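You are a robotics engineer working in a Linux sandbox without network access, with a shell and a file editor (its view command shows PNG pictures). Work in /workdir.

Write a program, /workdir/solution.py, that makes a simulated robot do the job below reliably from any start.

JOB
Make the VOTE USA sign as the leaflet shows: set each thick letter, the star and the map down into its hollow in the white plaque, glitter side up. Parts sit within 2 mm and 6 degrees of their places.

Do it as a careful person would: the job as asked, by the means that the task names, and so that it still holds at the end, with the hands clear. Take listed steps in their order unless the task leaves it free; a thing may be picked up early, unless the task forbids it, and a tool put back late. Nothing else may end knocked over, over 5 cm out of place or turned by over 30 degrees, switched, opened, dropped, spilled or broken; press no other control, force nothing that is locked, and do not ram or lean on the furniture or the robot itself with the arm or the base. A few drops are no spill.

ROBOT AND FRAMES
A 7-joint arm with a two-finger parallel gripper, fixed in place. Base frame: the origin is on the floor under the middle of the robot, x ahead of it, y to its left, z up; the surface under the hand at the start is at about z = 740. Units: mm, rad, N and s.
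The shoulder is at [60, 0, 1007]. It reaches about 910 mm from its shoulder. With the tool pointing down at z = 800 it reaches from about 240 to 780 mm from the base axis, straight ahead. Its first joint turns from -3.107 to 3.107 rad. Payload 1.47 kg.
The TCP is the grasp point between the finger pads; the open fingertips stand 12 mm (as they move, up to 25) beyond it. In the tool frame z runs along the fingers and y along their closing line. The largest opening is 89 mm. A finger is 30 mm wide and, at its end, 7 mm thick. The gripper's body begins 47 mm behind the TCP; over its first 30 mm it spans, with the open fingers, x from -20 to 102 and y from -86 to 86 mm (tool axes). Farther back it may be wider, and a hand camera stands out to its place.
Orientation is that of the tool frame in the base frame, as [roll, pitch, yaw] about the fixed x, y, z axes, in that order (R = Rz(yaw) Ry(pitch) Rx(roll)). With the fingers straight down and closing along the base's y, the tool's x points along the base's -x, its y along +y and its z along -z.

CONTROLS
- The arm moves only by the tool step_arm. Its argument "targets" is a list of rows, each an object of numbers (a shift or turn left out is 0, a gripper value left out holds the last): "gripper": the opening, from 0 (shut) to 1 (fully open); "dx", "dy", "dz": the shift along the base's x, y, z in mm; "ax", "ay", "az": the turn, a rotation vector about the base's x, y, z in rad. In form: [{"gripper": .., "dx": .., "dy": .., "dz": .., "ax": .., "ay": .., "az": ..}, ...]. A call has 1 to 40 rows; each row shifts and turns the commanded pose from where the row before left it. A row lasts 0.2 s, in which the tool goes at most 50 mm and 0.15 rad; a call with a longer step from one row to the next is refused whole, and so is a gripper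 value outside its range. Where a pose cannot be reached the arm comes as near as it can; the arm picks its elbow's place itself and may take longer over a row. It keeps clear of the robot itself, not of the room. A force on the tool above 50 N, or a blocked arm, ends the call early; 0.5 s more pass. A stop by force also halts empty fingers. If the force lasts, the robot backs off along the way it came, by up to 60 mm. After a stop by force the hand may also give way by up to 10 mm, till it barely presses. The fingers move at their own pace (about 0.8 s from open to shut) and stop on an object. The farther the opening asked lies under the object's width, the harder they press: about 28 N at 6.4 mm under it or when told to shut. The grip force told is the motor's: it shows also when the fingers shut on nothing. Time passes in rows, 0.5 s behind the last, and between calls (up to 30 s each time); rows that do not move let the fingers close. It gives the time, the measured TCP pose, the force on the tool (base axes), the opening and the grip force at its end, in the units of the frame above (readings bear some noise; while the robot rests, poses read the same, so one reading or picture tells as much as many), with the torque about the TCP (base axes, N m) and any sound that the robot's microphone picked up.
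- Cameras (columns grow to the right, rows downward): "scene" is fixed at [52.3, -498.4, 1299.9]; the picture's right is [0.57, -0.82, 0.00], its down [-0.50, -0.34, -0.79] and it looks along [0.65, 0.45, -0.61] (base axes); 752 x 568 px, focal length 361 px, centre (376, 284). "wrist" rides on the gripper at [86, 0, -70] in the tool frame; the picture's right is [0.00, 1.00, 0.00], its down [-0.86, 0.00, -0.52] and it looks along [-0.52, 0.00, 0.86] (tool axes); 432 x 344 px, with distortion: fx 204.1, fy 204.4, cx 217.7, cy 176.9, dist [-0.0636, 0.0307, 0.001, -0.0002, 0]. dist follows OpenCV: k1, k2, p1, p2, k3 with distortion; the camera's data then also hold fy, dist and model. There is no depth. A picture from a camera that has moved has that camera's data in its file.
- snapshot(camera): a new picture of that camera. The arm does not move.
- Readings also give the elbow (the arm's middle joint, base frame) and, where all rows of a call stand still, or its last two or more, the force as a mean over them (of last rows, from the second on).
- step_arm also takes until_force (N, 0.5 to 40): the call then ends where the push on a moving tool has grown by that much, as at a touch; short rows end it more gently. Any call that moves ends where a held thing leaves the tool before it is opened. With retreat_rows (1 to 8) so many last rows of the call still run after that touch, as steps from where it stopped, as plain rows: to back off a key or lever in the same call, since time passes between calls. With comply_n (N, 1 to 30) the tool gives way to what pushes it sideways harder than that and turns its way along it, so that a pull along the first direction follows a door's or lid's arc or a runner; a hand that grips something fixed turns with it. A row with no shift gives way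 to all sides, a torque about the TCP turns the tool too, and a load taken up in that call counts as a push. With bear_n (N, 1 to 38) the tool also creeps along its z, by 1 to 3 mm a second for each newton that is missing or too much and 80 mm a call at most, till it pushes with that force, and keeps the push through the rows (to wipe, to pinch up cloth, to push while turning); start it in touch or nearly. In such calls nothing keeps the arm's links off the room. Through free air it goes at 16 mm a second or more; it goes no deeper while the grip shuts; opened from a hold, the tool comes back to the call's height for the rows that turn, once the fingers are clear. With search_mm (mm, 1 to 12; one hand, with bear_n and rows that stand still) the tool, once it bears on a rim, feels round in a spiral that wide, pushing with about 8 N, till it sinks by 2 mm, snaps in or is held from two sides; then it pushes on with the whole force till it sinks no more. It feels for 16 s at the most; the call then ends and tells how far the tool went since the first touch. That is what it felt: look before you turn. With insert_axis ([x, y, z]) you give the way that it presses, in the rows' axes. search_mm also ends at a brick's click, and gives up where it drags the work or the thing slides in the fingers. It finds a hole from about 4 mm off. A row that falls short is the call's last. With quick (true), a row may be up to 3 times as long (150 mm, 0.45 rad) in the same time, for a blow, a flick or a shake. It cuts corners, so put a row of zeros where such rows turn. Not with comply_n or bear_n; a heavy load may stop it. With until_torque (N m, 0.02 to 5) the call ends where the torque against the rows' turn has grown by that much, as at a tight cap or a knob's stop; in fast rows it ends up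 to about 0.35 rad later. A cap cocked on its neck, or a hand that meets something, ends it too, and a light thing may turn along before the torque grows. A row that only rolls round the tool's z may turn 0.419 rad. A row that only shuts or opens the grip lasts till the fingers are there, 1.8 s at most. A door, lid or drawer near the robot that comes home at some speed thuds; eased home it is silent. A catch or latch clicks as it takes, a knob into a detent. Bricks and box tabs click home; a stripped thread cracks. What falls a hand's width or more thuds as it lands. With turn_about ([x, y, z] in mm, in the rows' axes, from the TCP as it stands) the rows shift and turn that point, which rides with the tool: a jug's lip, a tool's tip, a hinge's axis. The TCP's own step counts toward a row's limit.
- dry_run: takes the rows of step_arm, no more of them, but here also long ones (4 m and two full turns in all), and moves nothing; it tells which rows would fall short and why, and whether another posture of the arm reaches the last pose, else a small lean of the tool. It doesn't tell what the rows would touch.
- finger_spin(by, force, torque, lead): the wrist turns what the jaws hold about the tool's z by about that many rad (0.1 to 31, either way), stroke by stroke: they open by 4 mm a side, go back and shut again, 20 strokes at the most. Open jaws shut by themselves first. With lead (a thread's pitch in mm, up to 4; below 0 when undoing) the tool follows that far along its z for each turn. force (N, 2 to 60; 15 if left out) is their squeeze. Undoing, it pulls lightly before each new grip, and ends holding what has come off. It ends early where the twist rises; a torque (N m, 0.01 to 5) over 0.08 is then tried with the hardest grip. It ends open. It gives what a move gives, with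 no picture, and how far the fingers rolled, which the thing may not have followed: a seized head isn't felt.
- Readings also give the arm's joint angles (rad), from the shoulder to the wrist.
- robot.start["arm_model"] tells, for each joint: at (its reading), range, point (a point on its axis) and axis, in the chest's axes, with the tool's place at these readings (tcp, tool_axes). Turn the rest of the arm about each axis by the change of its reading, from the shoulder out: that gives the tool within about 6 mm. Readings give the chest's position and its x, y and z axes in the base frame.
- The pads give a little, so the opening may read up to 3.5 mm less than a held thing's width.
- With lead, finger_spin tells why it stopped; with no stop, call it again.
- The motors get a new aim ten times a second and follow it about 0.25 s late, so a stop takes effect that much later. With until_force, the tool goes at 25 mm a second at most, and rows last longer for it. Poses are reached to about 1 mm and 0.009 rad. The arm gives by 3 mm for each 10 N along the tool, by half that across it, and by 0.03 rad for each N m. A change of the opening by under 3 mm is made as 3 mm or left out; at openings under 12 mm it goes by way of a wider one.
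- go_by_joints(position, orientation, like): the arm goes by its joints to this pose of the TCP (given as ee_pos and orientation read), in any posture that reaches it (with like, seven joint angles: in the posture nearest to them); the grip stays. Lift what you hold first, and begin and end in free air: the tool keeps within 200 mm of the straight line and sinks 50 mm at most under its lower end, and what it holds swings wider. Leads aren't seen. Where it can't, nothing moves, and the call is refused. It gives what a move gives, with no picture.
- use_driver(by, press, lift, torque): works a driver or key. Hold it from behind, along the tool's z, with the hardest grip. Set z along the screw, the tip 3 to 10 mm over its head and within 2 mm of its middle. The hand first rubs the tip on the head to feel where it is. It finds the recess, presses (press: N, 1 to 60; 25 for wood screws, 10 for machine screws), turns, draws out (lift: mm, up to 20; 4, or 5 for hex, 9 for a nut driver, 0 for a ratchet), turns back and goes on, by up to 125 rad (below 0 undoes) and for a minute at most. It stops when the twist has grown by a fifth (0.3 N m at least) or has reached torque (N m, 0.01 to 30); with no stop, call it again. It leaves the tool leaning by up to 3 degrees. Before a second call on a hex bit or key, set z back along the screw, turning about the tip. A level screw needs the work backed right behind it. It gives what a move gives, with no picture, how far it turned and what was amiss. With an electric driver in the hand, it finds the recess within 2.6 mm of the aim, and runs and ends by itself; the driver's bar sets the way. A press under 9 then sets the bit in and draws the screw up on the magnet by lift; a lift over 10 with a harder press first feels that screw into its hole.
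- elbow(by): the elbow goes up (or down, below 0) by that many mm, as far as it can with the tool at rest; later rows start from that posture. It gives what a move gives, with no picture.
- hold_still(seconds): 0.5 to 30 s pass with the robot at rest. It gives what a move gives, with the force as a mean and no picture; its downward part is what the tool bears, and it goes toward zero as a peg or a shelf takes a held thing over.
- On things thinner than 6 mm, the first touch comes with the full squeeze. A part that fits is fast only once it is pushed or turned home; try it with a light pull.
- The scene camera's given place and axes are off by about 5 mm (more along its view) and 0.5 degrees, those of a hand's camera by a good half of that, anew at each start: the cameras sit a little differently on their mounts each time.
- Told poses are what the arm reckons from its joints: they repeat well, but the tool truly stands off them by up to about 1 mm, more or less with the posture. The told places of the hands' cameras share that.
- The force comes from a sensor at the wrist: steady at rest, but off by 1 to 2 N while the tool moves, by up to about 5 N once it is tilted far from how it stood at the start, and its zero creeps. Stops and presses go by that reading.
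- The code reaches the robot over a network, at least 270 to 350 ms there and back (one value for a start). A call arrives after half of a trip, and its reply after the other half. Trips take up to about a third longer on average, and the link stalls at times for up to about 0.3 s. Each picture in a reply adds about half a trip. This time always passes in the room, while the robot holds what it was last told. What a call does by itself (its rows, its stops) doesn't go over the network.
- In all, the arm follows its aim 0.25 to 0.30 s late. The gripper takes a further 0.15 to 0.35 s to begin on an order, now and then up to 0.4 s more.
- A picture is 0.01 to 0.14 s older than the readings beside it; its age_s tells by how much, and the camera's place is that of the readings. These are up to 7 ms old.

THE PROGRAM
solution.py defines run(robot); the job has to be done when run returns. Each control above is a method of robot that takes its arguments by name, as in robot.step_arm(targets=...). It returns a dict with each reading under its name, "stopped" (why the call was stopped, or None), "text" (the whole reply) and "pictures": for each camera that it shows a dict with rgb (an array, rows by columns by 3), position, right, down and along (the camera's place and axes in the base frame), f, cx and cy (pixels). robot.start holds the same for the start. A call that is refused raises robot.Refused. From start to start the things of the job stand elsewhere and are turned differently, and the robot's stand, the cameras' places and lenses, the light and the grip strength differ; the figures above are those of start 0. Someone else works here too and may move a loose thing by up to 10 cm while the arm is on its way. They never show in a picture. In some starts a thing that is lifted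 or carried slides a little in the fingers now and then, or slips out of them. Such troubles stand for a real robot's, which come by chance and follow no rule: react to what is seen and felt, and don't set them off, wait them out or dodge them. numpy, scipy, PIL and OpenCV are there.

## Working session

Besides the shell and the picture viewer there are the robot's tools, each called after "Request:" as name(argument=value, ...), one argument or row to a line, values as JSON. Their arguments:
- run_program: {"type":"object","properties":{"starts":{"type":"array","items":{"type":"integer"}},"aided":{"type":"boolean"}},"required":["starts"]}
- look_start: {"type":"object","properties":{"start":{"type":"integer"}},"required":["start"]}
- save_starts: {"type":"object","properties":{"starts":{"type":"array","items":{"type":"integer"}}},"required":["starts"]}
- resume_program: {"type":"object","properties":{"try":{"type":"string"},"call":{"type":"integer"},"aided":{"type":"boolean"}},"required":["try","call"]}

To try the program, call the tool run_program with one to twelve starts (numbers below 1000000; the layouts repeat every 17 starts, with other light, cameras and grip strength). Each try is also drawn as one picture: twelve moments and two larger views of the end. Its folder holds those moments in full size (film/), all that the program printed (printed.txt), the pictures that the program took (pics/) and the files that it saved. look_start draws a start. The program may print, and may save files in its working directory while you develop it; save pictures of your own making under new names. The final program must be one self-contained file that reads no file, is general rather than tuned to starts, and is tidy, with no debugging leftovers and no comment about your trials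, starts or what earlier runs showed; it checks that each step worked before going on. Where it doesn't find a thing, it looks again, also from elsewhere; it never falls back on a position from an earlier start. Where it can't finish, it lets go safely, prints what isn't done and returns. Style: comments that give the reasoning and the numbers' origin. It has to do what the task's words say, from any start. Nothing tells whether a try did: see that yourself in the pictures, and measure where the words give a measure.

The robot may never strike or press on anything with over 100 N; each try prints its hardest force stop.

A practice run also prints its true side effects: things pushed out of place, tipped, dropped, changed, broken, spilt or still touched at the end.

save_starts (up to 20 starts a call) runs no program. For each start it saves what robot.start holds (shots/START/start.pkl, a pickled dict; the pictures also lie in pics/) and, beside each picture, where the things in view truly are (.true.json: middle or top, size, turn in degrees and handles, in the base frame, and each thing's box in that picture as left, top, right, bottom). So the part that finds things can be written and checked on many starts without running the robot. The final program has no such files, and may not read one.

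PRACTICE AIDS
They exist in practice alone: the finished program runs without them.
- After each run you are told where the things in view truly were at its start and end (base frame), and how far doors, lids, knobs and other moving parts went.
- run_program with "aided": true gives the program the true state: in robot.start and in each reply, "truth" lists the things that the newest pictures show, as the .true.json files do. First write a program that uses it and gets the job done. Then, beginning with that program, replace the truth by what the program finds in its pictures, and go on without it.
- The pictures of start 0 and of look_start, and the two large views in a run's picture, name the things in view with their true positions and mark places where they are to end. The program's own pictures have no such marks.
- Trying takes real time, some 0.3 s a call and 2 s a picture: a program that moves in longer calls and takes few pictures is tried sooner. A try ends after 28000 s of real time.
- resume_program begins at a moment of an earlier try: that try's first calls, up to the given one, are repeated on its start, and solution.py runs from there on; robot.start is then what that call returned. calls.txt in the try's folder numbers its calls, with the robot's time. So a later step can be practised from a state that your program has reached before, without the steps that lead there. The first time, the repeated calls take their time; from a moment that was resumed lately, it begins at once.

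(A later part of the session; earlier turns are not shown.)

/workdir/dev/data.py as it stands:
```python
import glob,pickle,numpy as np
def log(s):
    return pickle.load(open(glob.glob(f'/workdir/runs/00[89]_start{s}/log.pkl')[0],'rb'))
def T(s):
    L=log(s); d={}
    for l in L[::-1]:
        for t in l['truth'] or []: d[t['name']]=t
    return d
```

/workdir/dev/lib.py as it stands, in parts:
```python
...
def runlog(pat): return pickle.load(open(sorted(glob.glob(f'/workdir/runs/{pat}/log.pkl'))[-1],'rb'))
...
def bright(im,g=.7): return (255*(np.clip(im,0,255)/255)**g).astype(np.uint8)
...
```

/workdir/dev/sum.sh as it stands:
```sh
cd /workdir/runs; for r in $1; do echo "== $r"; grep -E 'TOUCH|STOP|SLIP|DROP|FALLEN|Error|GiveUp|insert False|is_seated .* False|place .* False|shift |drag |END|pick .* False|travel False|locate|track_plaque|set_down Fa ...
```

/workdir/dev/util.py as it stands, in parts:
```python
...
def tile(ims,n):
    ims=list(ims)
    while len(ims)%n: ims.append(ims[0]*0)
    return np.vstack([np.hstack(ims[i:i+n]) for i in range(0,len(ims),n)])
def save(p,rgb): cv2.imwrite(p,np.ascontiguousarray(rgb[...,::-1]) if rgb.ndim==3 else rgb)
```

Request:
run_program(
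  starts=[52,54,64,60,66,57,53,56,58,61,67,62],
  aided=true,
)

```text
start 52: the program ran to its end; ended at 1038 s after 623 calls; force stops 0; side effects: none; picture: runs/021_start52/film.png
truly, at the start (base frame, mm): sign plaque middle [480.0, 309.0, 749.0], turned -47.0 degrees; thick v letter middle [547.0, 81.0, 748.0], turned 54.0 degrees; thick o letter middle [657.0, -28.0, 748.0], turned -129.0 degrees; thick t letter middle [872.0, 191.0, 748.0], turned 52.0 degrees; thick e letter middle [411.0, 125.0, 748.0], turned 26.0 degrees; thick u letter middle [646.0, -104.0, 748.0], turned 44.0 degrees; thick s letter middle [731.0, 15.0, 748.0], turned -61.0 degrees; thick a letter middle [482.0, 138.0, 748.0], turned 146.0 degrees; thick red star middle [796.0, 140.0, 748.0], turned 85.0 degrees; thick glitter map inlay middle [650.0, 150.0, 748.0], turned -25.0 degrees
truly, at the end (base frame, mm): sign plaque middle [480.0, 309.0, 749.0], turned -47.0 degrees; thick v letter middle [437.0, 403.0, 760.0], turned -47.0 degrees; thick o letter middle [471.0, 366.0, 760.0], turned -55.0 degrees; thick t letter middle [505.0, 330.0, 760.0], turned -47.0 degrees; thick e letter middle [534.0, 300.0, 760.0], turned -47.0 degrees; thick u letter middle [391.0, 357.0, 760.0], turned -46.0 degrees; thick s letter middle [421.0, 326.0, 760.0], turned -48.0 degrees; thick a letter middle [454.0, 291.0, 760.0], turned -47.0 degrees; thick red star middle [569.0, 260.0, 760.0], turned -119.0 degrees; thick glitter map inlay middle [509.0, 232.0, 760.0], turned -47.0 degrees; sign leaflet middle [672.0, 382.0, 873.0], turned -45.0 degrees; thumb nut middle [176.0, 446.0, 746.0], turned -45.0 degrees; clamp frame middle [223.0, 562.0, 757.0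], turned -43.0 degrees; frame rest middle [223.0, 562.0, 746.0], turned -45.0 degrees; thumb nut middle [121.0, 473.0, 746.0], turned -45.0 degrees; thumb nut middle [94.0, 528.0, 746.0], turned -45.0 degrees
All nine parts sit in their hollows.

start 54: the program ran to its end; ended at 784 s after 449 calls; force stops 0; side effects: none; picture: runs/021_start54/film.png
truly, at the start (base frame, mm): sign plaque middle [327.0, 485.0, 749.0], turned -49.0 degrees; thick v letter middle [679.0, 193.0, 748.0], turned -15.0 degrees; thick o letter middle [506.0, 266.0, 748.0], turned -40.0 degrees; thick t letter middle [260.0, 381.0, 748.0], turned -168.0 degrees; thick e letter middle [552.0, 123.0, 748.0], turned 128.0 degrees; thick u letter middle [549.0, 326.0, 748.0], turned 12.0 degrees; thick s letter middle [459.0, 350.0, 748.0], turned 9.0 degrees; thick a letter middle [416.0, 256.0, 748.0], turned 3.0 degrees; thick red star middle [788.0, 315.0, 748.0], turned -167.0 degrees; thick glitter map inlay middle [572.0, 214.0, 748.0], turned -53.0 degrees; sign leaflet middle [604.0, 518.0, 873.0], turned -47.0 degrees
truly, at the end (base frame, mm): sign plaque middle [327.0, 484.0, 749.0], turned -49.0 degrees; thick v letter middle [288.0, 580.0, 760.0], turned -50.0 degrees; thick o letter middle [321.0, 541.0, 760.0], turned -60.0 degrees; thick t letter middle [353.0, 503.0, 760.0], turned -49.0 degrees; thick e letter middle [380.0, 472.0, 760.0], turned -50.0 degrees; thick u letter middle [241.0, 536.0, 760.0], turned -49.0 degrees; thick s letter middle [268.0, 504.0, 760.0], turned 130.0 degrees; thick a letter middle [300.0, 467.0, 760.0], turned -50.0 degrees; thick red star middle [411.0, 434.0, 760.0], turned 22.0 degrees; thick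 glitter map inlay middle [352.0, 406.0, 760.0], turned -50.0 degrees; sign leaflet middle [604.0, 518.0, 873.0], turned -47.0 degrees; thumb nut middle [70.0, 623.0, 746.0], turned -45.0 degrees; clamp frame middle [117.0, 739.0, 757.0], turned -43.0 degrees
All nine parts sit in their hollows.

start 64: the program ran to its end; ended at 900 s after 537 calls; force stops 0; side effects: none; picture: runs/021_start64/film.png
truly, at the start (base frame, mm): sign plaque middle [457.0, 338.0, 749.0], turned -44.0 degrees; thick v letter middle [614.0, 59.0, 748.0], turned -89.0 degrees; thick o letter middle [487.0, 144.0, 748.0], turned 173.0 degrees; thick t letter middle [558.0, 198.0, 748.0], turned 50.0 degrees; thick e letter middle [697.0, 71.0, 748.0], turned -28.0 degrees; thick u letter middle [558.0, 108.0, 748.0], turned -41.0 degrees; thick s letter middle [337.0, 250.0, 748.0], turned -176.0 degrees; thick a letter middle [845.0, 244.0, 748.0], turned 6.0 degrees; thick red star middle [780.0, 123.0, 748.0], turned -17.0 degrees; thick glitter map inlay middle [648.0, 172.0, 748.0], turned 4.0 degrees
truly, at the end (base frame, mm): sign plaque middle [399.0, 408.0, 749.0], turned -49.0 degrees; thick v letter middle [359.0, 503.0, 760.0], turned -49.0 degrees; thick o letter middle [393.0, 465.0, 760.0], turned -57.0 degrees; thick t letter middle [424.0, 427.0, 760.0], turned -51.0 degrees; thick e letter middle [452.0, 396.0, 760.0], turned -49.0 degrees; thick u letter middle [312.0, 460.0, 760.0], turned -49.0 degrees; thick s letter middle [340.0, 427.0, 760.0], turned -50.0 degrees; thick a letter middle [372.0, 390.0, 760.0], turned -49.0 degrees; thick red star middle [484.0, 353.0, 760.0], turned 167.0 degrees; thick glitter map inlay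 middle [425.0, 329.0, 760.0], turned -49.0 degrees; clamp frame middle [188.0, 597.0, 757.0], turned -43.0 degrees; thumb nut middle [141.0, 482.0, 746.0], turned -45.0 degrees; frame rest middle [188.0, 597.0, 746.0], turned -45.0 degrees; sign leaflet middle [631.0, 429.0, 873.0], turned -45.0 degrees; thumb nut middle [86.0, 508.0, 746.0], turned -45.0 degrees; thumb nut middle [59.0, 564.0, 746.0], turned -45.0 degrees
All nine parts sit in their hollows.

start 60: the program ran to its end; ended at 722 s after 428 calls; force stops 0; side effects: none; picture: runs/021_start60/film.png
truly, at the start (base frame, mm): sign plaque middle [463.0, 365.0, 749.0], turned -31.0 degrees; thick v letter middle [787.0, 33.0, 748.0], turned 108.0 degrees; thick o letter middle [643.0, 12.0, 748.0], turned -6.0 degrees; thick t letter middle [866.0, 123.0, 748.0], turned 27.0 degrees; thick e letter middle [575.0, 64.0, 748.0], turned -122.0 degrees; thick u letter middle [660.0, 217.0, 748.0], turned 142.0 degrees; thick s letter middle [470.0, 163.0, 748.0], turned 120.0 degrees; thick a letter middle [633.0, 149.0, 748.0], turned -101.0 degrees; thick red star middle [716.0, 91.0, 748.0], turned -129.0 degrees; thick glitter map inlay middle [757.0, 163.0, 748.0], turned -49.0 degrees; thumb nut middle [212.0, 481.0, 746.0], turned -45.0 degrees; clamp frame middle [258.0, 597.0, 757.0], turned -43.0 degrees; frame rest middle [258.0, 597.0, 746.0], turned -45.0 degrees; sign leaflet middle [731.0, 395.0, 873.0], turned -44.0 degrees
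truly, at the end (base frame, mm): sign plaque middle [463.0, 365.0, 749.0], turned -31.0 degrees; thick v letter middle [395.0, 443.0, 760.0], turned -32.0 degrees; thick o letter middle [439.0, 417.0, 760.0], turned -7.0 degrees; thick t letter middle [481.0, 391.0, 760.0], turned -31.0 degrees; thick e letter middle [517.0, 370.0, 760.0], turned -32.0 degrees; thick u letter middle [364.0, 387.0, 760.0], turned -31.0 degrees; thick s letter middle [400.0, 365.0, 760.0], turned 149.0 degrees; thick a letter middle [443.0, 340.0, 760.0], turned -30.0 degrees; thick red star middle [560.0, 344.0, 760.0], turned -31.0 degrees; thick glitter map inlay middle [512.0, 298.0, 760.0], turned -31.0 degrees; sign leaflet middle [731.0, 395.0, 873.0], turned -44.0 degrees; thumb nut middle [212.0, 481.0, 746.0], turned -45.0 degrees; clamp frame middle [258.0, 597.0, 757.0], turned -43.0 degrees; frame rest middle [258.0, 597.0, 746.0], turned -45.0 degrees
All nine parts sit in their hollows.

start 66: the program ran to its end; ended at 818 s after 508 calls; force stops 0; side effects: none; picture: runs/021_start66/film.png
truly, at the start (base frame, mm): sign plaque middle [497.0, 342.0, 749.0], turned -43.0 degrees; thick v letter middle [804.0, 70.0, 748.0], turned 99.0 degrees; thick o letter middle [650.0, 40.0, 748.0], turned -9.0 degrees; thick t letter middle [696.0, 211.0, 748.0], turned -59.0 degrees; thick e letter middle [469.0, 159.0, 748.0], turned 29.0 degrees; thick u letter middle [709.0, 0.0, 748.0], turned -130.0 degrees; thick s letter middle [606.0, 171.0, 748.0], turned -35.0 degrees; thick a letter middle [552.0, 102.0, 748.0], turned -145.0 degrees; thick red star middle [727.0, 106.0, 748.0], turned -85.0 degrees; thick glitter map inlay middle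 [866.0, 129.0, 748.0], turned 44.0 degrees; sign leaflet middle [725.0, 404.0, 873.0], turned -44.0 degrees
truly, at the end (base frame, mm): sign plaque middle [497.0, 342.0, 749.0], turned -43.0 degrees; thick v letter middle [447.0, 433.0, 760.0], turned -43.0 degrees; thick o letter middle [485.0, 398.0, 760.0], turned 158.0 degrees; thick t letter middle [521.0, 364.0, 760.0], turned -43.0 degrees; thick e letter middle [552.0, 336.0, 760.0], turned -43.0 degrees; thick u letter middle [405.0, 384.0, 760.0], turned -43.0 degrees; thick s letter middle [437.0, 355.0, 760.0], turned -43.0 degrees; thick a letter middle [473.0, 322.0, 760.0], turned -43.0 degrees; thick red star middle [590.0, 302.0, 760.0], turned -43.0 degrees; thick glitter map inlay middle [532.0, 268.0, 760.0], turned -43.0 degrees; sign leaflet middle [725.0, 404.0, 873.0], turned -44.0 degrees; thumb nut middle [212.0, 481.0, 746.0], turned -45.0 degrees; clamp frame middle [258.0, 597.0, 757.0], turned -43.0 degrees; frame rest middle [258.0, 597.0, 746.0], turned -45.0 degrees; thumb nut middle [156.0, 508.0, 746.0], turned -45.0 degrees; thumb nut middle [130.0, 564.0, 746.0], turned -45.0 degrees
All nine parts sit in their hollows.

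start 57: the program ran to its end; ended at 712 s after 435 calls; force stops 0; side effects: none; picture: runs/021_start57/film.png
truly, at the start (base frame, mm): sign plaque middle [413.0, 354.0, 749.0], turned 37.0 degrees; thick v letter middle [534.0, 233.0, 748.0], turned -107.0 degrees; thick o letter middle [728.0, 18.0, 748.0], turned -73.0 degrees; thick t letter middle [615.0, 166.0, 748.0], turned -148.0 degrees; thick e letter middle [589.0, 87.0, 748.0], turned 10.0 degrees; thick u letter middle [596.0, 272.0, 748.0], turned 161.0 degrees; thick s letter middle [839.0, 165.0, 748.0], turned 125.0 degrees; thick a letter middle [464.0, 153.0, 748.0], turned 164.0 degrees; thick red star middle [769.0, 143.0, 748.0], turned -50.0 degrees; thick glitter map inlay middle [686.0, 127.0, 748.0], turned -56.0 degrees; door middle [334.0, -546.0, 999.0], turned to 0.0 degrees (shut 0.0, open 100.0)
truly, at the end (base frame, mm): sign plaque middle [413.0, 354.0, 749.0], turned 37.0 degrees; thick v letter middle [316.0, 321.0, 760.0], turned 37.0 degrees; thick o letter middle [356.0, 352.0, 760.0], turned -155.0 degrees; thick t letter middle [396.0, 381.0, 760.0], turned 37.0 degrees; thick e letter middle [429.0, 407.0, 760.0], turned 37.0 degrees; thick u letter middle [356.0, 271.0, 760.0], turned 38.0 degrees; thick s letter middle [390.0, 297.0, 760.0], turned 37.0 degrees; thick a letter middle [430.0, 326.0, 760.0], turned 38.0 degrees; thick red star middle [472.0, 437.0, 760.0], turned -36.0 degrees; thick glitter map inlay middle [493.0, 374.0, 760.0], turned 37.0 degrees; thumb nut middle [212.0, 481.0, 746.0], turned -45.0 degrees; thumb nut middle [156.0, 508.0, 746.0], turned -45.0 degrees; clamp frame middle [258.0, 597.0, 757.0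], turned -43.0 degrees; frame rest middle [258.0, 597.0, 746.0], turned -45.0 degrees; thumb nut middle [130.0, 564.0, 746.0], turned -45.0 degrees; sign leaflet middle [708.0, 418.0, 873.0], turned -45.0 degrees
truly, parts that move: door turns from 0 (shut) to 100 (open) degrees: 0 at the start, 0 to 0 on the way, 0 at the end
All nine parts sit in their hollows.

start 53: the program ran to its end; ended at 1038 s after 628 calls; force stops 0; side effects: none; picture: runs/021_start53/film.png
truly, at the start (base frame, mm): sign plaque middle [338.0, 474.0, 749.0], turned 117.0 degrees; thick v letter middle [818.0, 245.0, 748.0], turned -177.0 degrees; thick o letter middle [582.0, 44.0, 748.0], turned -161.0 degrees; thick t letter middle [747.0, 132.0, 748.0], turned -59.0 degrees; thick e letter middle [678.0, 100.0, 748.0], turned -44.0 degrees; thick u letter middle [466.0, 143.0, 748.0], turned 19.0 degrees; thick s letter middle [534.0, 288.0, 748.0], turned -17.0 degrees; thick a letter middle [396.0, 269.0, 748.0], turned 25.0 degrees; thick red star middle [660.0, 195.0, 748.0], turned 165.0 degrees; thick glitter map inlay middle [586.0, 146.0, 748.0], turned -46.0 degrees
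truly, at the end (base frame, mm): sign plaque middle [338.0, 474.0, 749.0], turned 117.0 degrees; thick v letter middle [354.0, 373.0, 760.0], turned 118.0 degrees; thick o letter middle [331.0, 418.0, 760.0], turned 46.0 degrees; thick t letter middle [309.0, 462.0, 760.0], turned 118.0 degrees; thick e letter middle [289.0, 499.0, 760.0], turned 117.0 degrees; thick u letter middle [411.0, 404.0, 760.0], turned 117.0 degrees; thick s letter middle [391.0, 441.0, 760.0], turned 117.0 degrees; thick a letter middle [368.0, 485.0, 760.0], turned 118.0 degrees; thick red star middle [266.0, 547.0, 760.0], turned 45.0 degrees; thick glitter map inlay middle [332.0, 557.0, 760.0], turned 117.0 degrees; sign leaflet middle [629.0, 499.0, 873.0], turned -45.0 degrees; thumb nut middle [141.0, 552.0, 746.0], turned -45.0 degrees; clamp frame middle [188.0, 668.0, 757.0], turned -43.0 degrees; frame rest middle [188.0, 668.0, 746.0], turned -45.0 degrees; thumb nut middle [86.0, 579.0, 746.0], turned -45.0 degrees; thumb nut middle [59.0, 634.0, 746.0], turned -45.0 degrees
All nine parts sit in their hollows.

start 56: the program ran to its end; ended at 1019 s after 596 calls; force stops 0; side effects: none; picture: runs/021_start56/film.png
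truly, at the start (base frame, mm): sign plaque middle [178.0, 378.0, 749.0], turned -53.0 degrees; thick v letter middle [553.0, 123.0, 748.0], turned -68.0 degrees; thick o letter middle [470.0, 169.0, 748.0], turned -128.0 degrees; thick t letter middle [659.0, 260.0, 748.0], turned -70.0 degrees; thick u letter middle [386.0, 326.0, 748.0], turned 37.0 degrees; thick s letter middle [641.0, 176.0, 748.0], turned -139.0 degrees; thick a letter middle [431.0, 284.0, 748.0], turned -132.0 degrees; thick red star middle [443.0, 81.0, 748.0], turned -117.0 degrees; thick glitter map inlay middle [386.0, 199.0, 748.0], turned -40.0 degrees; sign leaflet middle [447.0, 509.0, 873.0], turned -44.0 degrees
truly, at the end (base frame, mm): sign plaque middle [178.0, 378.0, 749.0], turned -53.0 degrees; thick v letter middle [145.0, 476.0, 760.0], turned -54.0 degrees; thick o letter middle [176.0, 435.0, 760.0], turned -151.0 degrees; thick t letter middle [205.0, 396.0, 760.0], turned -52.0 degrees; thick e letter middle [231.0, 363.0, 760.0], turned -53.0 degrees; thick u letter middle [95.0, 435.0, 760.0], turned -52.0 degrees; thick s letter middle [121.0, 401.0, 760.0], turned 126.0 degrees; thick a letter middle [150.0, 362.0, 760.0], turned -53.0 degrees; thick red star middle [261.0, 322.0, 760.0], turned -53.0 degrees; thick glitter map inlay middle [199.0, 298.0, 760.0], turned -52.0 degrees; thumb nut middle [-1.0, 552.0, 746.0], turned -45.0 degrees; thumb nut middle [-56.0, 579.0, 746.0], turned -45.0 degrees; clamp frame middle [46.0, 668.0, 757.0], turned -43.0 degrees; frame rest middle [46.0, 668.0, 746.0], turned -45.0 degrees; sign leaflet middle [447.0, 509.0, 873.0], turned -44.0 degrees; thumb nut middle [-83.0, 634.0, 746.0], turned -45.0 degrees
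All nine parts sit in their hollows.

start 58: the program ran to its end; ended at 1320 s after 795 calls; force stops 0; side effects: none; picture: runs/021_start58/film.png
truly, at the start (base frame, mm): sign plaque middle [387.0, 344.0, 749.0], turned -45.0 degrees; thick v letter middle [630.0, -45.0, 748.0], turned 49.0 degrees; thick o letter middle [500.0, 5.0, 748.0], turned -70.0 degrees; thick t letter middle [615.0, 141.0, 748.0], turned 34.0 degrees; thick e letter middle [563.0, -71.0, 748.0], turned -70.0 degrees; thick u letter middle [804.0, 148.0, 748.0], turned 6.0 degrees; thick s letter middle [376.0, 132.0, 748.0], turned -25.0 degrees; thick a letter middle [525.0, 203.0, 748.0], turned -36.0 degrees; thick red star middle [656.0, 16.0, 748.0], turned 136.0 degrees; thick glitter map inlay middle [569.0, 60.0, 748.0], turned -53.0 degrees
truly, at the end (base frame, mm): sign plaque middle [387.0, 344.0, 749.0], turned -45.0 degrees; thick v letter middle [341.0, 436.0, 760.0], turned -45.0 degrees; thick o letter middle [377.0, 399.0, 760.0], turned 29.0 degrees; thick t letter middle [412.0, 365.0, 760.0], turned -45.0 degrees; thick e letter middle [441.0, 335.0, 760.0], turned -45.0 degrees; thick u letter middle [519.0, 219.0, 757.0], turned 145.0 degrees; thick s letter middle [327.0, 358.0, 760.0], turned -46.0 degrees; thick a letter middle [527.0, 199.0, 748.0], turned -34.0 degrees; thick red star middle [473.0, 298.0, 760.0], turned 99.0 degrees; thick glitter map inlay middle [419.0, 267.0, 760.0], turned -45.0 degrees; sign leaflet middle [602.0, 382.0, 873.0], turned -45.0 degrees; thumb nut middle [105.0, 446.0, 746.0], turned -45.0 degrees; clamp frame middle [152.0, 562.0, 757.0], turned -43.0 degrees; frame rest middle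 [152.0, 562.0, 746.0], turned -45.0 degrees; thumb nut middle [50.0, 473.0, 746.0], turned -45.0 degrees; thumb nut middle [23.0, 528.0, 746.0], turned -45.0 degrees
Not in the plaque: U, A

start 61: the program ran to its end; ended at 1194 s after 751 calls; force stops 0; side effects: none; picture: runs/021_start61/film.png
truly, at the start (base frame, mm): sign plaque middle [368.0, 403.0, 749.0], turned -45.0 degrees; thick v letter middle [627.0, 88.0, 748.0], turned 129.0 degrees; thick o letter middle [370.0, 199.0, 748.0], turned -16.0 degrees; thick t letter middle [512.0, 228.0, 748.0], turned 122.0 degrees; thick e letter middle [539.0, 2.0, 748.0], turned -13.0 degrees; thick u letter middle [603.0, 202.0, 748.0], turned -151.0 degrees; thick s letter middle [482.0, 164.0, 748.0], turned 17.0 degrees; thick a letter middle [764.0, 311.0, 748.0], turned -38.0 degrees; thick red star middle [684.0, 169.0, 748.0], turned 30.0 degrees; thick glitter map inlay middle [560.0, 119.0, 748.0], turned -120.0 degrees
truly, at the end (base frame, mm): sign plaque middle [368.0, 403.0, 749.0], turned -45.0 degrees; thick v letter middle [321.0, 495.0, 760.0], turned -45.0 degrees; thick o letter middle [357.0, 459.0, 760.0], turned 59.0 degrees; thick t letter middle [392.0, 425.0, 760.0], turned -45.0 degrees; thick e letter middle [422.0, 395.0, 760.0], turned -44.0 degrees; thick u letter middle [277.0, 449.0, 760.0], turned -45.0 degrees; thick s letter middle [308.0, 418.0, 760.0], turned 135.0 degrees; thick a letter middle [343.0, 383.0, 760.0], turned -46.0 degrees; thick red star middle [458.0, 356.0, 760.0], turned -118.0 degrees; thick glitter map inlay middle [399.0, 327.0, 760.0], turned -45.0 degrees; sign leaflet middle [566.0, 488.0, 873.0], turned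 -45.0 degrees; thumb nut middle [70.0, 552.0, 746.0], turned -45.0 degrees; clamp frame middle [117.0, 668.0, 757.0], turned -43.0 degrees; frame rest middle [117.0, 668.0, 746.0], turned -45.0 degrees; thumb nut middle [15.0, 579.0, 746.0], turned -45.0 degrees; thumb nut middle [-12.0, 634.0, 746.0], turned -45.0 degrees
All nine parts sit in their hollows.

start 67: the program ran to its end; ended at 840 s after 508 calls; force stops 0; side effects: none; picture: runs/021_start67/film.png
truly, at the start (base frame, mm): sign plaque middle [349.0, 386.0, 749.0], turned -64.0 degrees; thick v letter middle [546.0, 72.0, 748.0], turned 118.0 degrees; thick o letter middle [687.0, 182.0, 748.0], turned 112.0 degrees; thick t letter middle [425.0, 167.0, 748.0], turned -95.0 degrees; thick e letter middle [750.0, 281.0, 748.0], turned -57.0 degrees; thick u letter middle [466.0, 114.0, 748.0], turned 178.0 degrees; thick s letter middle [575.0, 217.0, 748.0], turned 26.0 degrees; thick a letter middle [634.0, 137.0, 748.0], turned 144.0 degrees; thick red star middle [517.0, 7.0, 748.0], turned 124.0 degrees; thick glitter map inlay middle [481.0, 238.0, 748.0], turned 56.0 degrees; sign leaflet middle [570.0, 479.0, 873.0], turned -45.0 degrees
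truly, at the end (base frame, mm): sign plaque middle [349.0, 386.0, 749.0], turned -64.0 degrees; thick v letter middle [334.0, 489.0, 760.0], turned -64.0 degrees; thick o letter middle [357.0, 443.0, 760.0], turned -102.0 degrees; thick t letter middle [379.0, 399.0, 760.0], turned -63.0 degrees; thick e letter middle [398.0, 361.0, 760.0], turned -64.0 degrees; thick u letter middle [278.0, 459.0, 760.0], turned -64.0 degrees; thick s letter middle [297.0, 420.0, 760.0], turned 115.0 degrees; thick a letter middle [319.0, 376.0, 760.0], turned -64.0 degrees; thick red star middle [420.0, 315.0, 760.0], turned -64.0 degrees; thick glitter map inlay middle [354.0, 304.0, 760.0], turned -64.0 degrees; sign leaflet middle [570.0, 479.0, 873.0], turned -45.0 degrees; thumb nut middle [70.0, 552.0, 746.0], turned -45.0 degrees; clamp frame middle [117.0, 668.0, 757.0], turned -43.0 degrees; frame rest middle [117.0, 668.0, 746.0], turned -45.0 degrees; thumb nut middle [-12.0, 634.0, 746.0], turned -45.0 degrees
All nine parts sit in their hollows.

start 62: the program ran to its end; ended at 754 s after 473 calls; force stops 0; side effects: none; picture: runs/021_start62/film.png
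truly, at the start (base frame, mm): sign plaque middle [479.0, 234.0, 749.0], turned -42.0 degrees; thick v letter middle [594.0, 72.0, 748.0], turned 90.0 degrees; thick o letter middle [513.0, -38.0, 748.0], turned -18.0 degrees; thick t letter middle [345.0, 160.0, 748.0], turned -91.0 degrees; thick e letter middle [715.0, -42.0, 748.0], turned -116.0 degrees; thick u letter middle [463.0, 31.0, 748.0], turned -30.0 degrees; thick s letter middle [659.0, 113.0, 748.0], turned -174.0 degrees; thick a letter middle [418.0, 98.0, 748.0], turned 38.0 degrees; thick red star middle [783.0, 101.0, 748.0], turned 9.0 degrees; thick glitter map inlay middle [598.0, -82.0, 748.0], turned 116.0 degrees; sign leaflet middle [603.0, 382.0, 873.0], turned -44.0 degrees
truly, at the end (base frame, mm): sign plaque middle [445.0, 280.0, 749.0], turned -41.0 degrees; thick v letter middle [393.0, 369.0, 760.0], turned -42.0 degrees; thick o letter middle [431.0, 335.0, 760.0], turned 151.0 degrees; thick t letter middle [468.0, 303.0, 760.0], turned -42.0 degrees; thick e letter middle [500.0, 275.0, 760.0], turned -41.0 degrees; thick u letter middle [352.0, 320.0, 760.0], turned -42.0 degrees; thick s letter middle [384.0, 291.0, 760.0], turned -42.0 degrees; thick a letter middle [421.0, 259.0, 760.0], turned -42.0 degrees; thick red star middle [538.0, 242.0, 760.0], turned -42.0 degrees; thick glitter map inlay middle [481.0, 206.0, 760.0], turned -42.0 degrees; sign leaflet middle [603.0, 382.0, 873.0], turned -44.0 degrees; thumb nut middle [141.0, 411.0, 746.0], turned -45.0 degrees; clamp frame middle [187.0, 527.0, 757.0], turned -43.0 degrees; frame rest middle [187.0, 527.0, 746.0], turned -45.0 degrees; thumb nut middle [86.0, 438.0, 746.0], turned -45.0 degrees; thumb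 nut middle [59.0, 493.0, 746.0], turned -45.0 degrees
All nine parts sit in their hollows.
```

```bash
cd /workdir; sh dev/sum.sh '021_*' 14 | cut -c1-420
```

```text
== 021_start52
V:8 [insert False ] V:6 5 0 O:0 [shift T False] [drag T True] [shift T True] T:8 2 E:0 U:0 S:-0 A:0 
     718 SLIP star lift_to/lift/pick [796.6  133.7  811.1    0.87   0.2 ] 31.2 stopped in row 4: the held thing left the tool; the commanded pose is now 
   [rescue star True] 
     757 SLIP star go/travel/insert [752.6  137.9  810.6    0.96   0.2 ] 30.4 stopped in row 5: the held thing left the tool; the commanded pose is now t
   [rescue star True] star:5 6 5 6 6 6 -0 map:6 6 0 
    1038 END VOTEUSAstarmap 758.13 cpu 28.3
== 021_start53
[shift V True] V:-0 O:5 0 [pick T False] [shift T True] T:-0 E:0 U:0 S:5 6 0 A:0 star:6 6 6 6 6 6 6 6 6 5 6 6 6 6 6 [insert False ] star:0 map:6 6 -0 
    1038 END VOTEUSAstarmap 758.03 cpu 30.15
== 021_start54
[shift V True] V:6 1 O:0 T:0 E:1 U:0 S:0 A:0 [shift star False] [drag star True] star:0 map:0 
     783 END VOTEUSAstarmap 758.53 cpu 28.72
== 021_start56
V:6 6 6 6 5 5 6 7 7 7 8 [insert False ] V:6 5 6 6 6 0 O:0 T:4 [insert False ] T:9 [insert False ] T:-0 E:-0 U:1 S:5 6 6 1 A:1 star:0 map:0 
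    1018 END VOTEUSAstarmap 758.43 cpu 25.32
== 021_start57
V:6 6 6 6 6 6 0 O:6 0 T:-0 E:0 U:0 [shift S True] S:0 A:-0 star:6 6 0 map:0 
     711 END VOTEUSAstarmap 757.93 cpu 24.66
== 021_start58
     185 SLIP V go/travel/set_down [515.4   48.2  810.2    1.71  -0.  ] 0.0 stopped in row 8: the held thing left the tool; the commanded pose is now the
   [rescue V True] V:7 6 6 6 6 6 0 O:0 T:-0 E:0 U:7 7 7 7 7 7 8 [insert False ] 
     551 SLIP U go/travel/set_down [541.   233.9  809.7   -0.59   0.2 ] 16.8 stopped in row 16: the held thing left the tool; the commanded pose is now t
     573 FALLEN U ([519.0, 219.0, 757.0], 145.0, 42)
   [rescue U True] [locate U None] S:-0 [locate A None] 
     833 SLIP star insert/attempt/place [477.4  298.8  806.7   -0.79  -0.  ] 31.5 stopped in row 2: the held thing left the tool; the commanded pose is n
   [is_seated star False] 
     866 FALLEN star ([481.0, 294.0, 766.0], -50.0, 0) (479 293 757 y24 s0.57)
   [retrieve star True] [rescue star True] star:0 map:6 6 0 [locate U None] [locate A None] [locate U None] [locate A None] 
    1319 END VOTESstarmap 758.43 cpu 106.91
== 021_start60
[shift V True] V:6 6 6 5 0 O:0 [shift T True] T:-0 E:0 U:0 S:-0 A:0 star:0 map:0 
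     721 END VOTEUSAstarmap 758.13 cpu 26.26
== 021_start61
     154 STOP lower_to/pick/attempt [0.5  0.3  7.18 0.   0.  ] [0.4, -0.7, 0.8] 49.6 stopped in row 10: the force on the tool changed by as much as was a
   [pick V False] V:6 6 6 6 9 [insert False ] V:7 1 O:-0 T:-0 E:-0 U:0 
     584 SLIP S go/travel/insert [434.8  232.8  809.6    0.74   0.01] 15.7 stopped in row 5: the held thing left the tool; the commanded pose is now the 
   [rescue S True] S:0 [shift A False] [drag A True] A:5 2 star:6 6 6 6 6 6 0 map:6 6 6 6 6 6 6 6 6 6 6 6 6 6 6 [insert False ] 
    1018 SLIP map lift_to/lift/pick [561.1  122.5  810.2   -2.03  -0.  ] 30.7 stopped in row 4: the held thing left the tool; the commanded pose is now t
   [rescue map True] map:6 6 0 
    1193 END VOTEUSAstarmap 757.83 cpu 30.01
== 021_start62
V:-0 O:0 T:0 [shift E True] E:7 7 7 7 7 7 7 7 7 2 U:0 S:7 1 A:0 star:-0 map:-0 
     753 END VOTEUSAstarmap 758.23 cpu 27.07
== 021_start64
V:6 6 6 1 O:0 T:6 -0 E:6 -0 U:0 S:-0 [shift A True] A:1 star:6 5 6 6 6 6 0 map:0 
     899 END VOTEUSAstarmap 757.83 cpu 31.6
== 021_start66
[shift V True] V:0 O:0 T:0 E:5 0 U:0 S:0 A:0 star:0 [shift map True] [pick map False] [pick map False] map:6 5 0 
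     817 END VOTEUSAstarmap 758.13 cpu 26.87
== 021_start67
V:8 [insert False ] V:6 6 5 7 6 6 0 O:0 T:0 [shift E False] [drag E True] E:8 [insert False ] E:1 U:0 S:0 A:5 0 star:6 0 map:0 
     840 END VOTEUSAstarmap 757.63 cpu 25.03
```

```bash
cd /workdir/dev; awk '$1>=470 && $1<=700' ../runs/021_start58/notes.txt | cut -c1-170 | grep -v TOUCH | head -70; cat > t28.py <<'E'
from lib import *
L=runlog(sys.argv[1]); ids=list(map(int,sys.argv[2:]))
save('a.png',tile([cv2.resize(bright(L[i]['pic']['rgb']),None,fx=1.3,fy=1.3) for i in ids],3))
E
```

```text
  476 #57 look_down/locate/attempt [746.7  112.2  810.1    0.52   0.25]
  476    recognise (2, 'U0.94 S0.39 A0.26 star0.36 map0.32')
  476    setting_grip U (array([799.95, 148.08, 774.31,   0.1 ,   0.2 ]), np.float64(40.1), np.float64(0.0))
  481 #58 pick/attempt/place [800.5 144.6 810.    0.1   0.2]
  481    fit pick U [ 3.81  3.48 -0.02] -1.87 0.8
  489 #59 pick/attempt/place [799.8 148.2 774.    0.1   0.2]
  489    fit pick U [ 4.31 -0.37 -1.57] -1.87 0.7
  494 #60 pick/attempt/place [799.7 148.  811.4   0.1   0.2]
  494    fit correct_hold U [5.8  0.62 0.68] 35.4 0.8
  494    pick U True
  504 #61 sight/insert/attempt [293.5  394.1  810.3   -0.79   0.2 ]
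  504    fit correct_hold U [5.32 0.7  1.01] 34.34 0.67
  508 #62 sight/insert/attempt [294.1 393.5 794.6  -0.8   0.2]
  508    fit correct_hold U [4.97 0.79 3.73] 18.64 0.55
  532 #63 sight/insert/attempt [293.   392.6  795.2   -0.86   0.21]
  532    fit correct_hold U [5.18 1.36 3.62] 19.26 0.53
  547    insert False
  551 SLIP U go/travel/set_down [541.   233.9  809.7   -0.59   0.2 ] 16.8 stopped in row 16: the held thing left the tool; the commanded pose is now the measured one
  561 #64 look_down/review_plaque/rescue [330.7  377.6  983.1   -0.53   0.25]
  564 #65 look_down/rescue/place [522.1  250.7  863.3   -0.26   0.25]
  564    recognise (4, 'U0.32 S0.42 A0.42 star0.24 map0.34')
  567 #66 look_down/rescue/place [477.   295.9  863.2   -0.26   0.25]
  567    recognise (2, 'U0.53 S0.38 A0.56 star0.30 map0.31')
  570 #67 look_down/rescue/place [432.1  251.5  863.2   -0.26   0.25]
  570    recognise (3, 'U0.51 S0.25 A0.64 star0.27 map0.28')
  573 #68 look_down/rescue/place [477.2  205.6  863.1   -0.26   0.25]
  573    recognise (2, 'U0.42 S0.39 A0.57 star0.31 map0.29')
  573 FALLEN U ([519.0, 219.0, 757.0], 145.0, 42)
  578 #69 look_down/search/rescue [523.5  -17.1  933.3   -0.26   0.25]
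  578    recognise (0, 'U0.28 A0.35 star0.66 map0.85')
  583 #70 look_down/search/rescue [622.7   82.2  932.8   -0.26   0.25]
  583    recognise (0, 'U0.37 A0.33 star0.63 map0.72')
  588 #71 look_down/search/rescue [721.8  147.   932.     0.26   0.25]
  588    recognise (1, 'U0.36 A0.40 map0.29')
  591 #72 look_down/search/rescue [495.6  161.1  932.4    0.26   0.25]
  591    recognise (2, 'U0.40 S0.45 A0.59 star0.40 map0.82')
  595 #73 look_down/search/rescue [396.4   62.5  932.6    0.26   0.25]
  595    recognise (3, 'U0.58 S0.99 A0.34 star0.34 map0.70')
  599 #74 look_down/search/rescue [276.2  182.7  932.9    0.26   0.25]
  599    recognise (0, 'U0.55 S0.95 A0.41 star0.36 map0.33')
  603 #75 look_down/search/rescue [375.6  281.7  931.8    0.26   0.25]
  603    recognise (2, 'U0.75 S0.41 A0.66 star0.33 map0.34')
  603    rescue U True
  606 #76 look_down/locate/attempt [454.6  203.2  810.1    0.26   0.25]
  606    recognise (4, 'U0.45 S0.33 A0.62 star0.25 map0.28')
  609 #77 look_down/locate/attempt [471.1  173.5  870.5    0.79   0.26]
  609    recognise (3, 'U0.38 S0.41 A0.65 star0.19 map0.35')
  613 #78 look_down/search/locate [523.9  -51.6  910.9    0.26   0.26]
  613    recognise (0, 'U0.28 S0.26 A0.40 star0.65 map0.83')
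  617 #79 look_down/search/locate [623.3   48.2  909.9    0.26   0.25]
  617    recognise (0, 'U0.28 S0.28 A0.28 star0.65 map0.75')
  620 #80 look_down/search/locate [729.   130.7  910.9    0.53   0.26]
  620    recognise (1, 'U0.31 A0.30 map0.30')
  624 #81 look_down/search/locate [502.   145.2  910.     0.53   0.26]
  624    recognise (3, 'U0.39 S0.48 A0.62 star0.43 map0.79')
  627 #82 look_down/search/locate [403.    47.3  910.5    0.53   0.26]
  627    recognise (3, 'U0.52 S0.91 A0.30 star0.33 map0.80')
  632 #83 look_down/search/locate [283.   167.   910.8    0.53   0.26]
  632    recognise (0, 'U0.59 S0.97 A0.40 star0.42 map0.24')
  635 #84 look_down/search/locate [381.9  266.7  909.7    0.52   0.25]
  635    recognise (2, 'U0.59 S0.39 A0.62 star0.29 map0.34')
  640 #85 look_down/search/locate [261.7  386.5  910.1    0.52   0.25]
  640    recognise (0, 'U0.38 star0.34 map0.24')
  645 #86 look_down/search/locate [163.3  287.3  910.7    0.53   0.25]
  645    recognise (0, 'star0.39 map0.19')
  654 #87 look_down/search/locate [806.4  158.2  810.7   -0.     0.25]
  654    recognise (0, 'map0.22')
  661 #88 look_down/search/locate [465.5  260.4  810.4   -0.     0.25]
  661    recognise (2, 'U0.21 S0.34 A0.53 star0.22 map0.27')
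  663 #89 look_down/search/locate [458.   203.5  810.7   -0.     0.25]
```

```bash
cd /workdir/dev; python3 t28.py 021_start58 60 62 63 65 66 76
```

```text
(no output)
```

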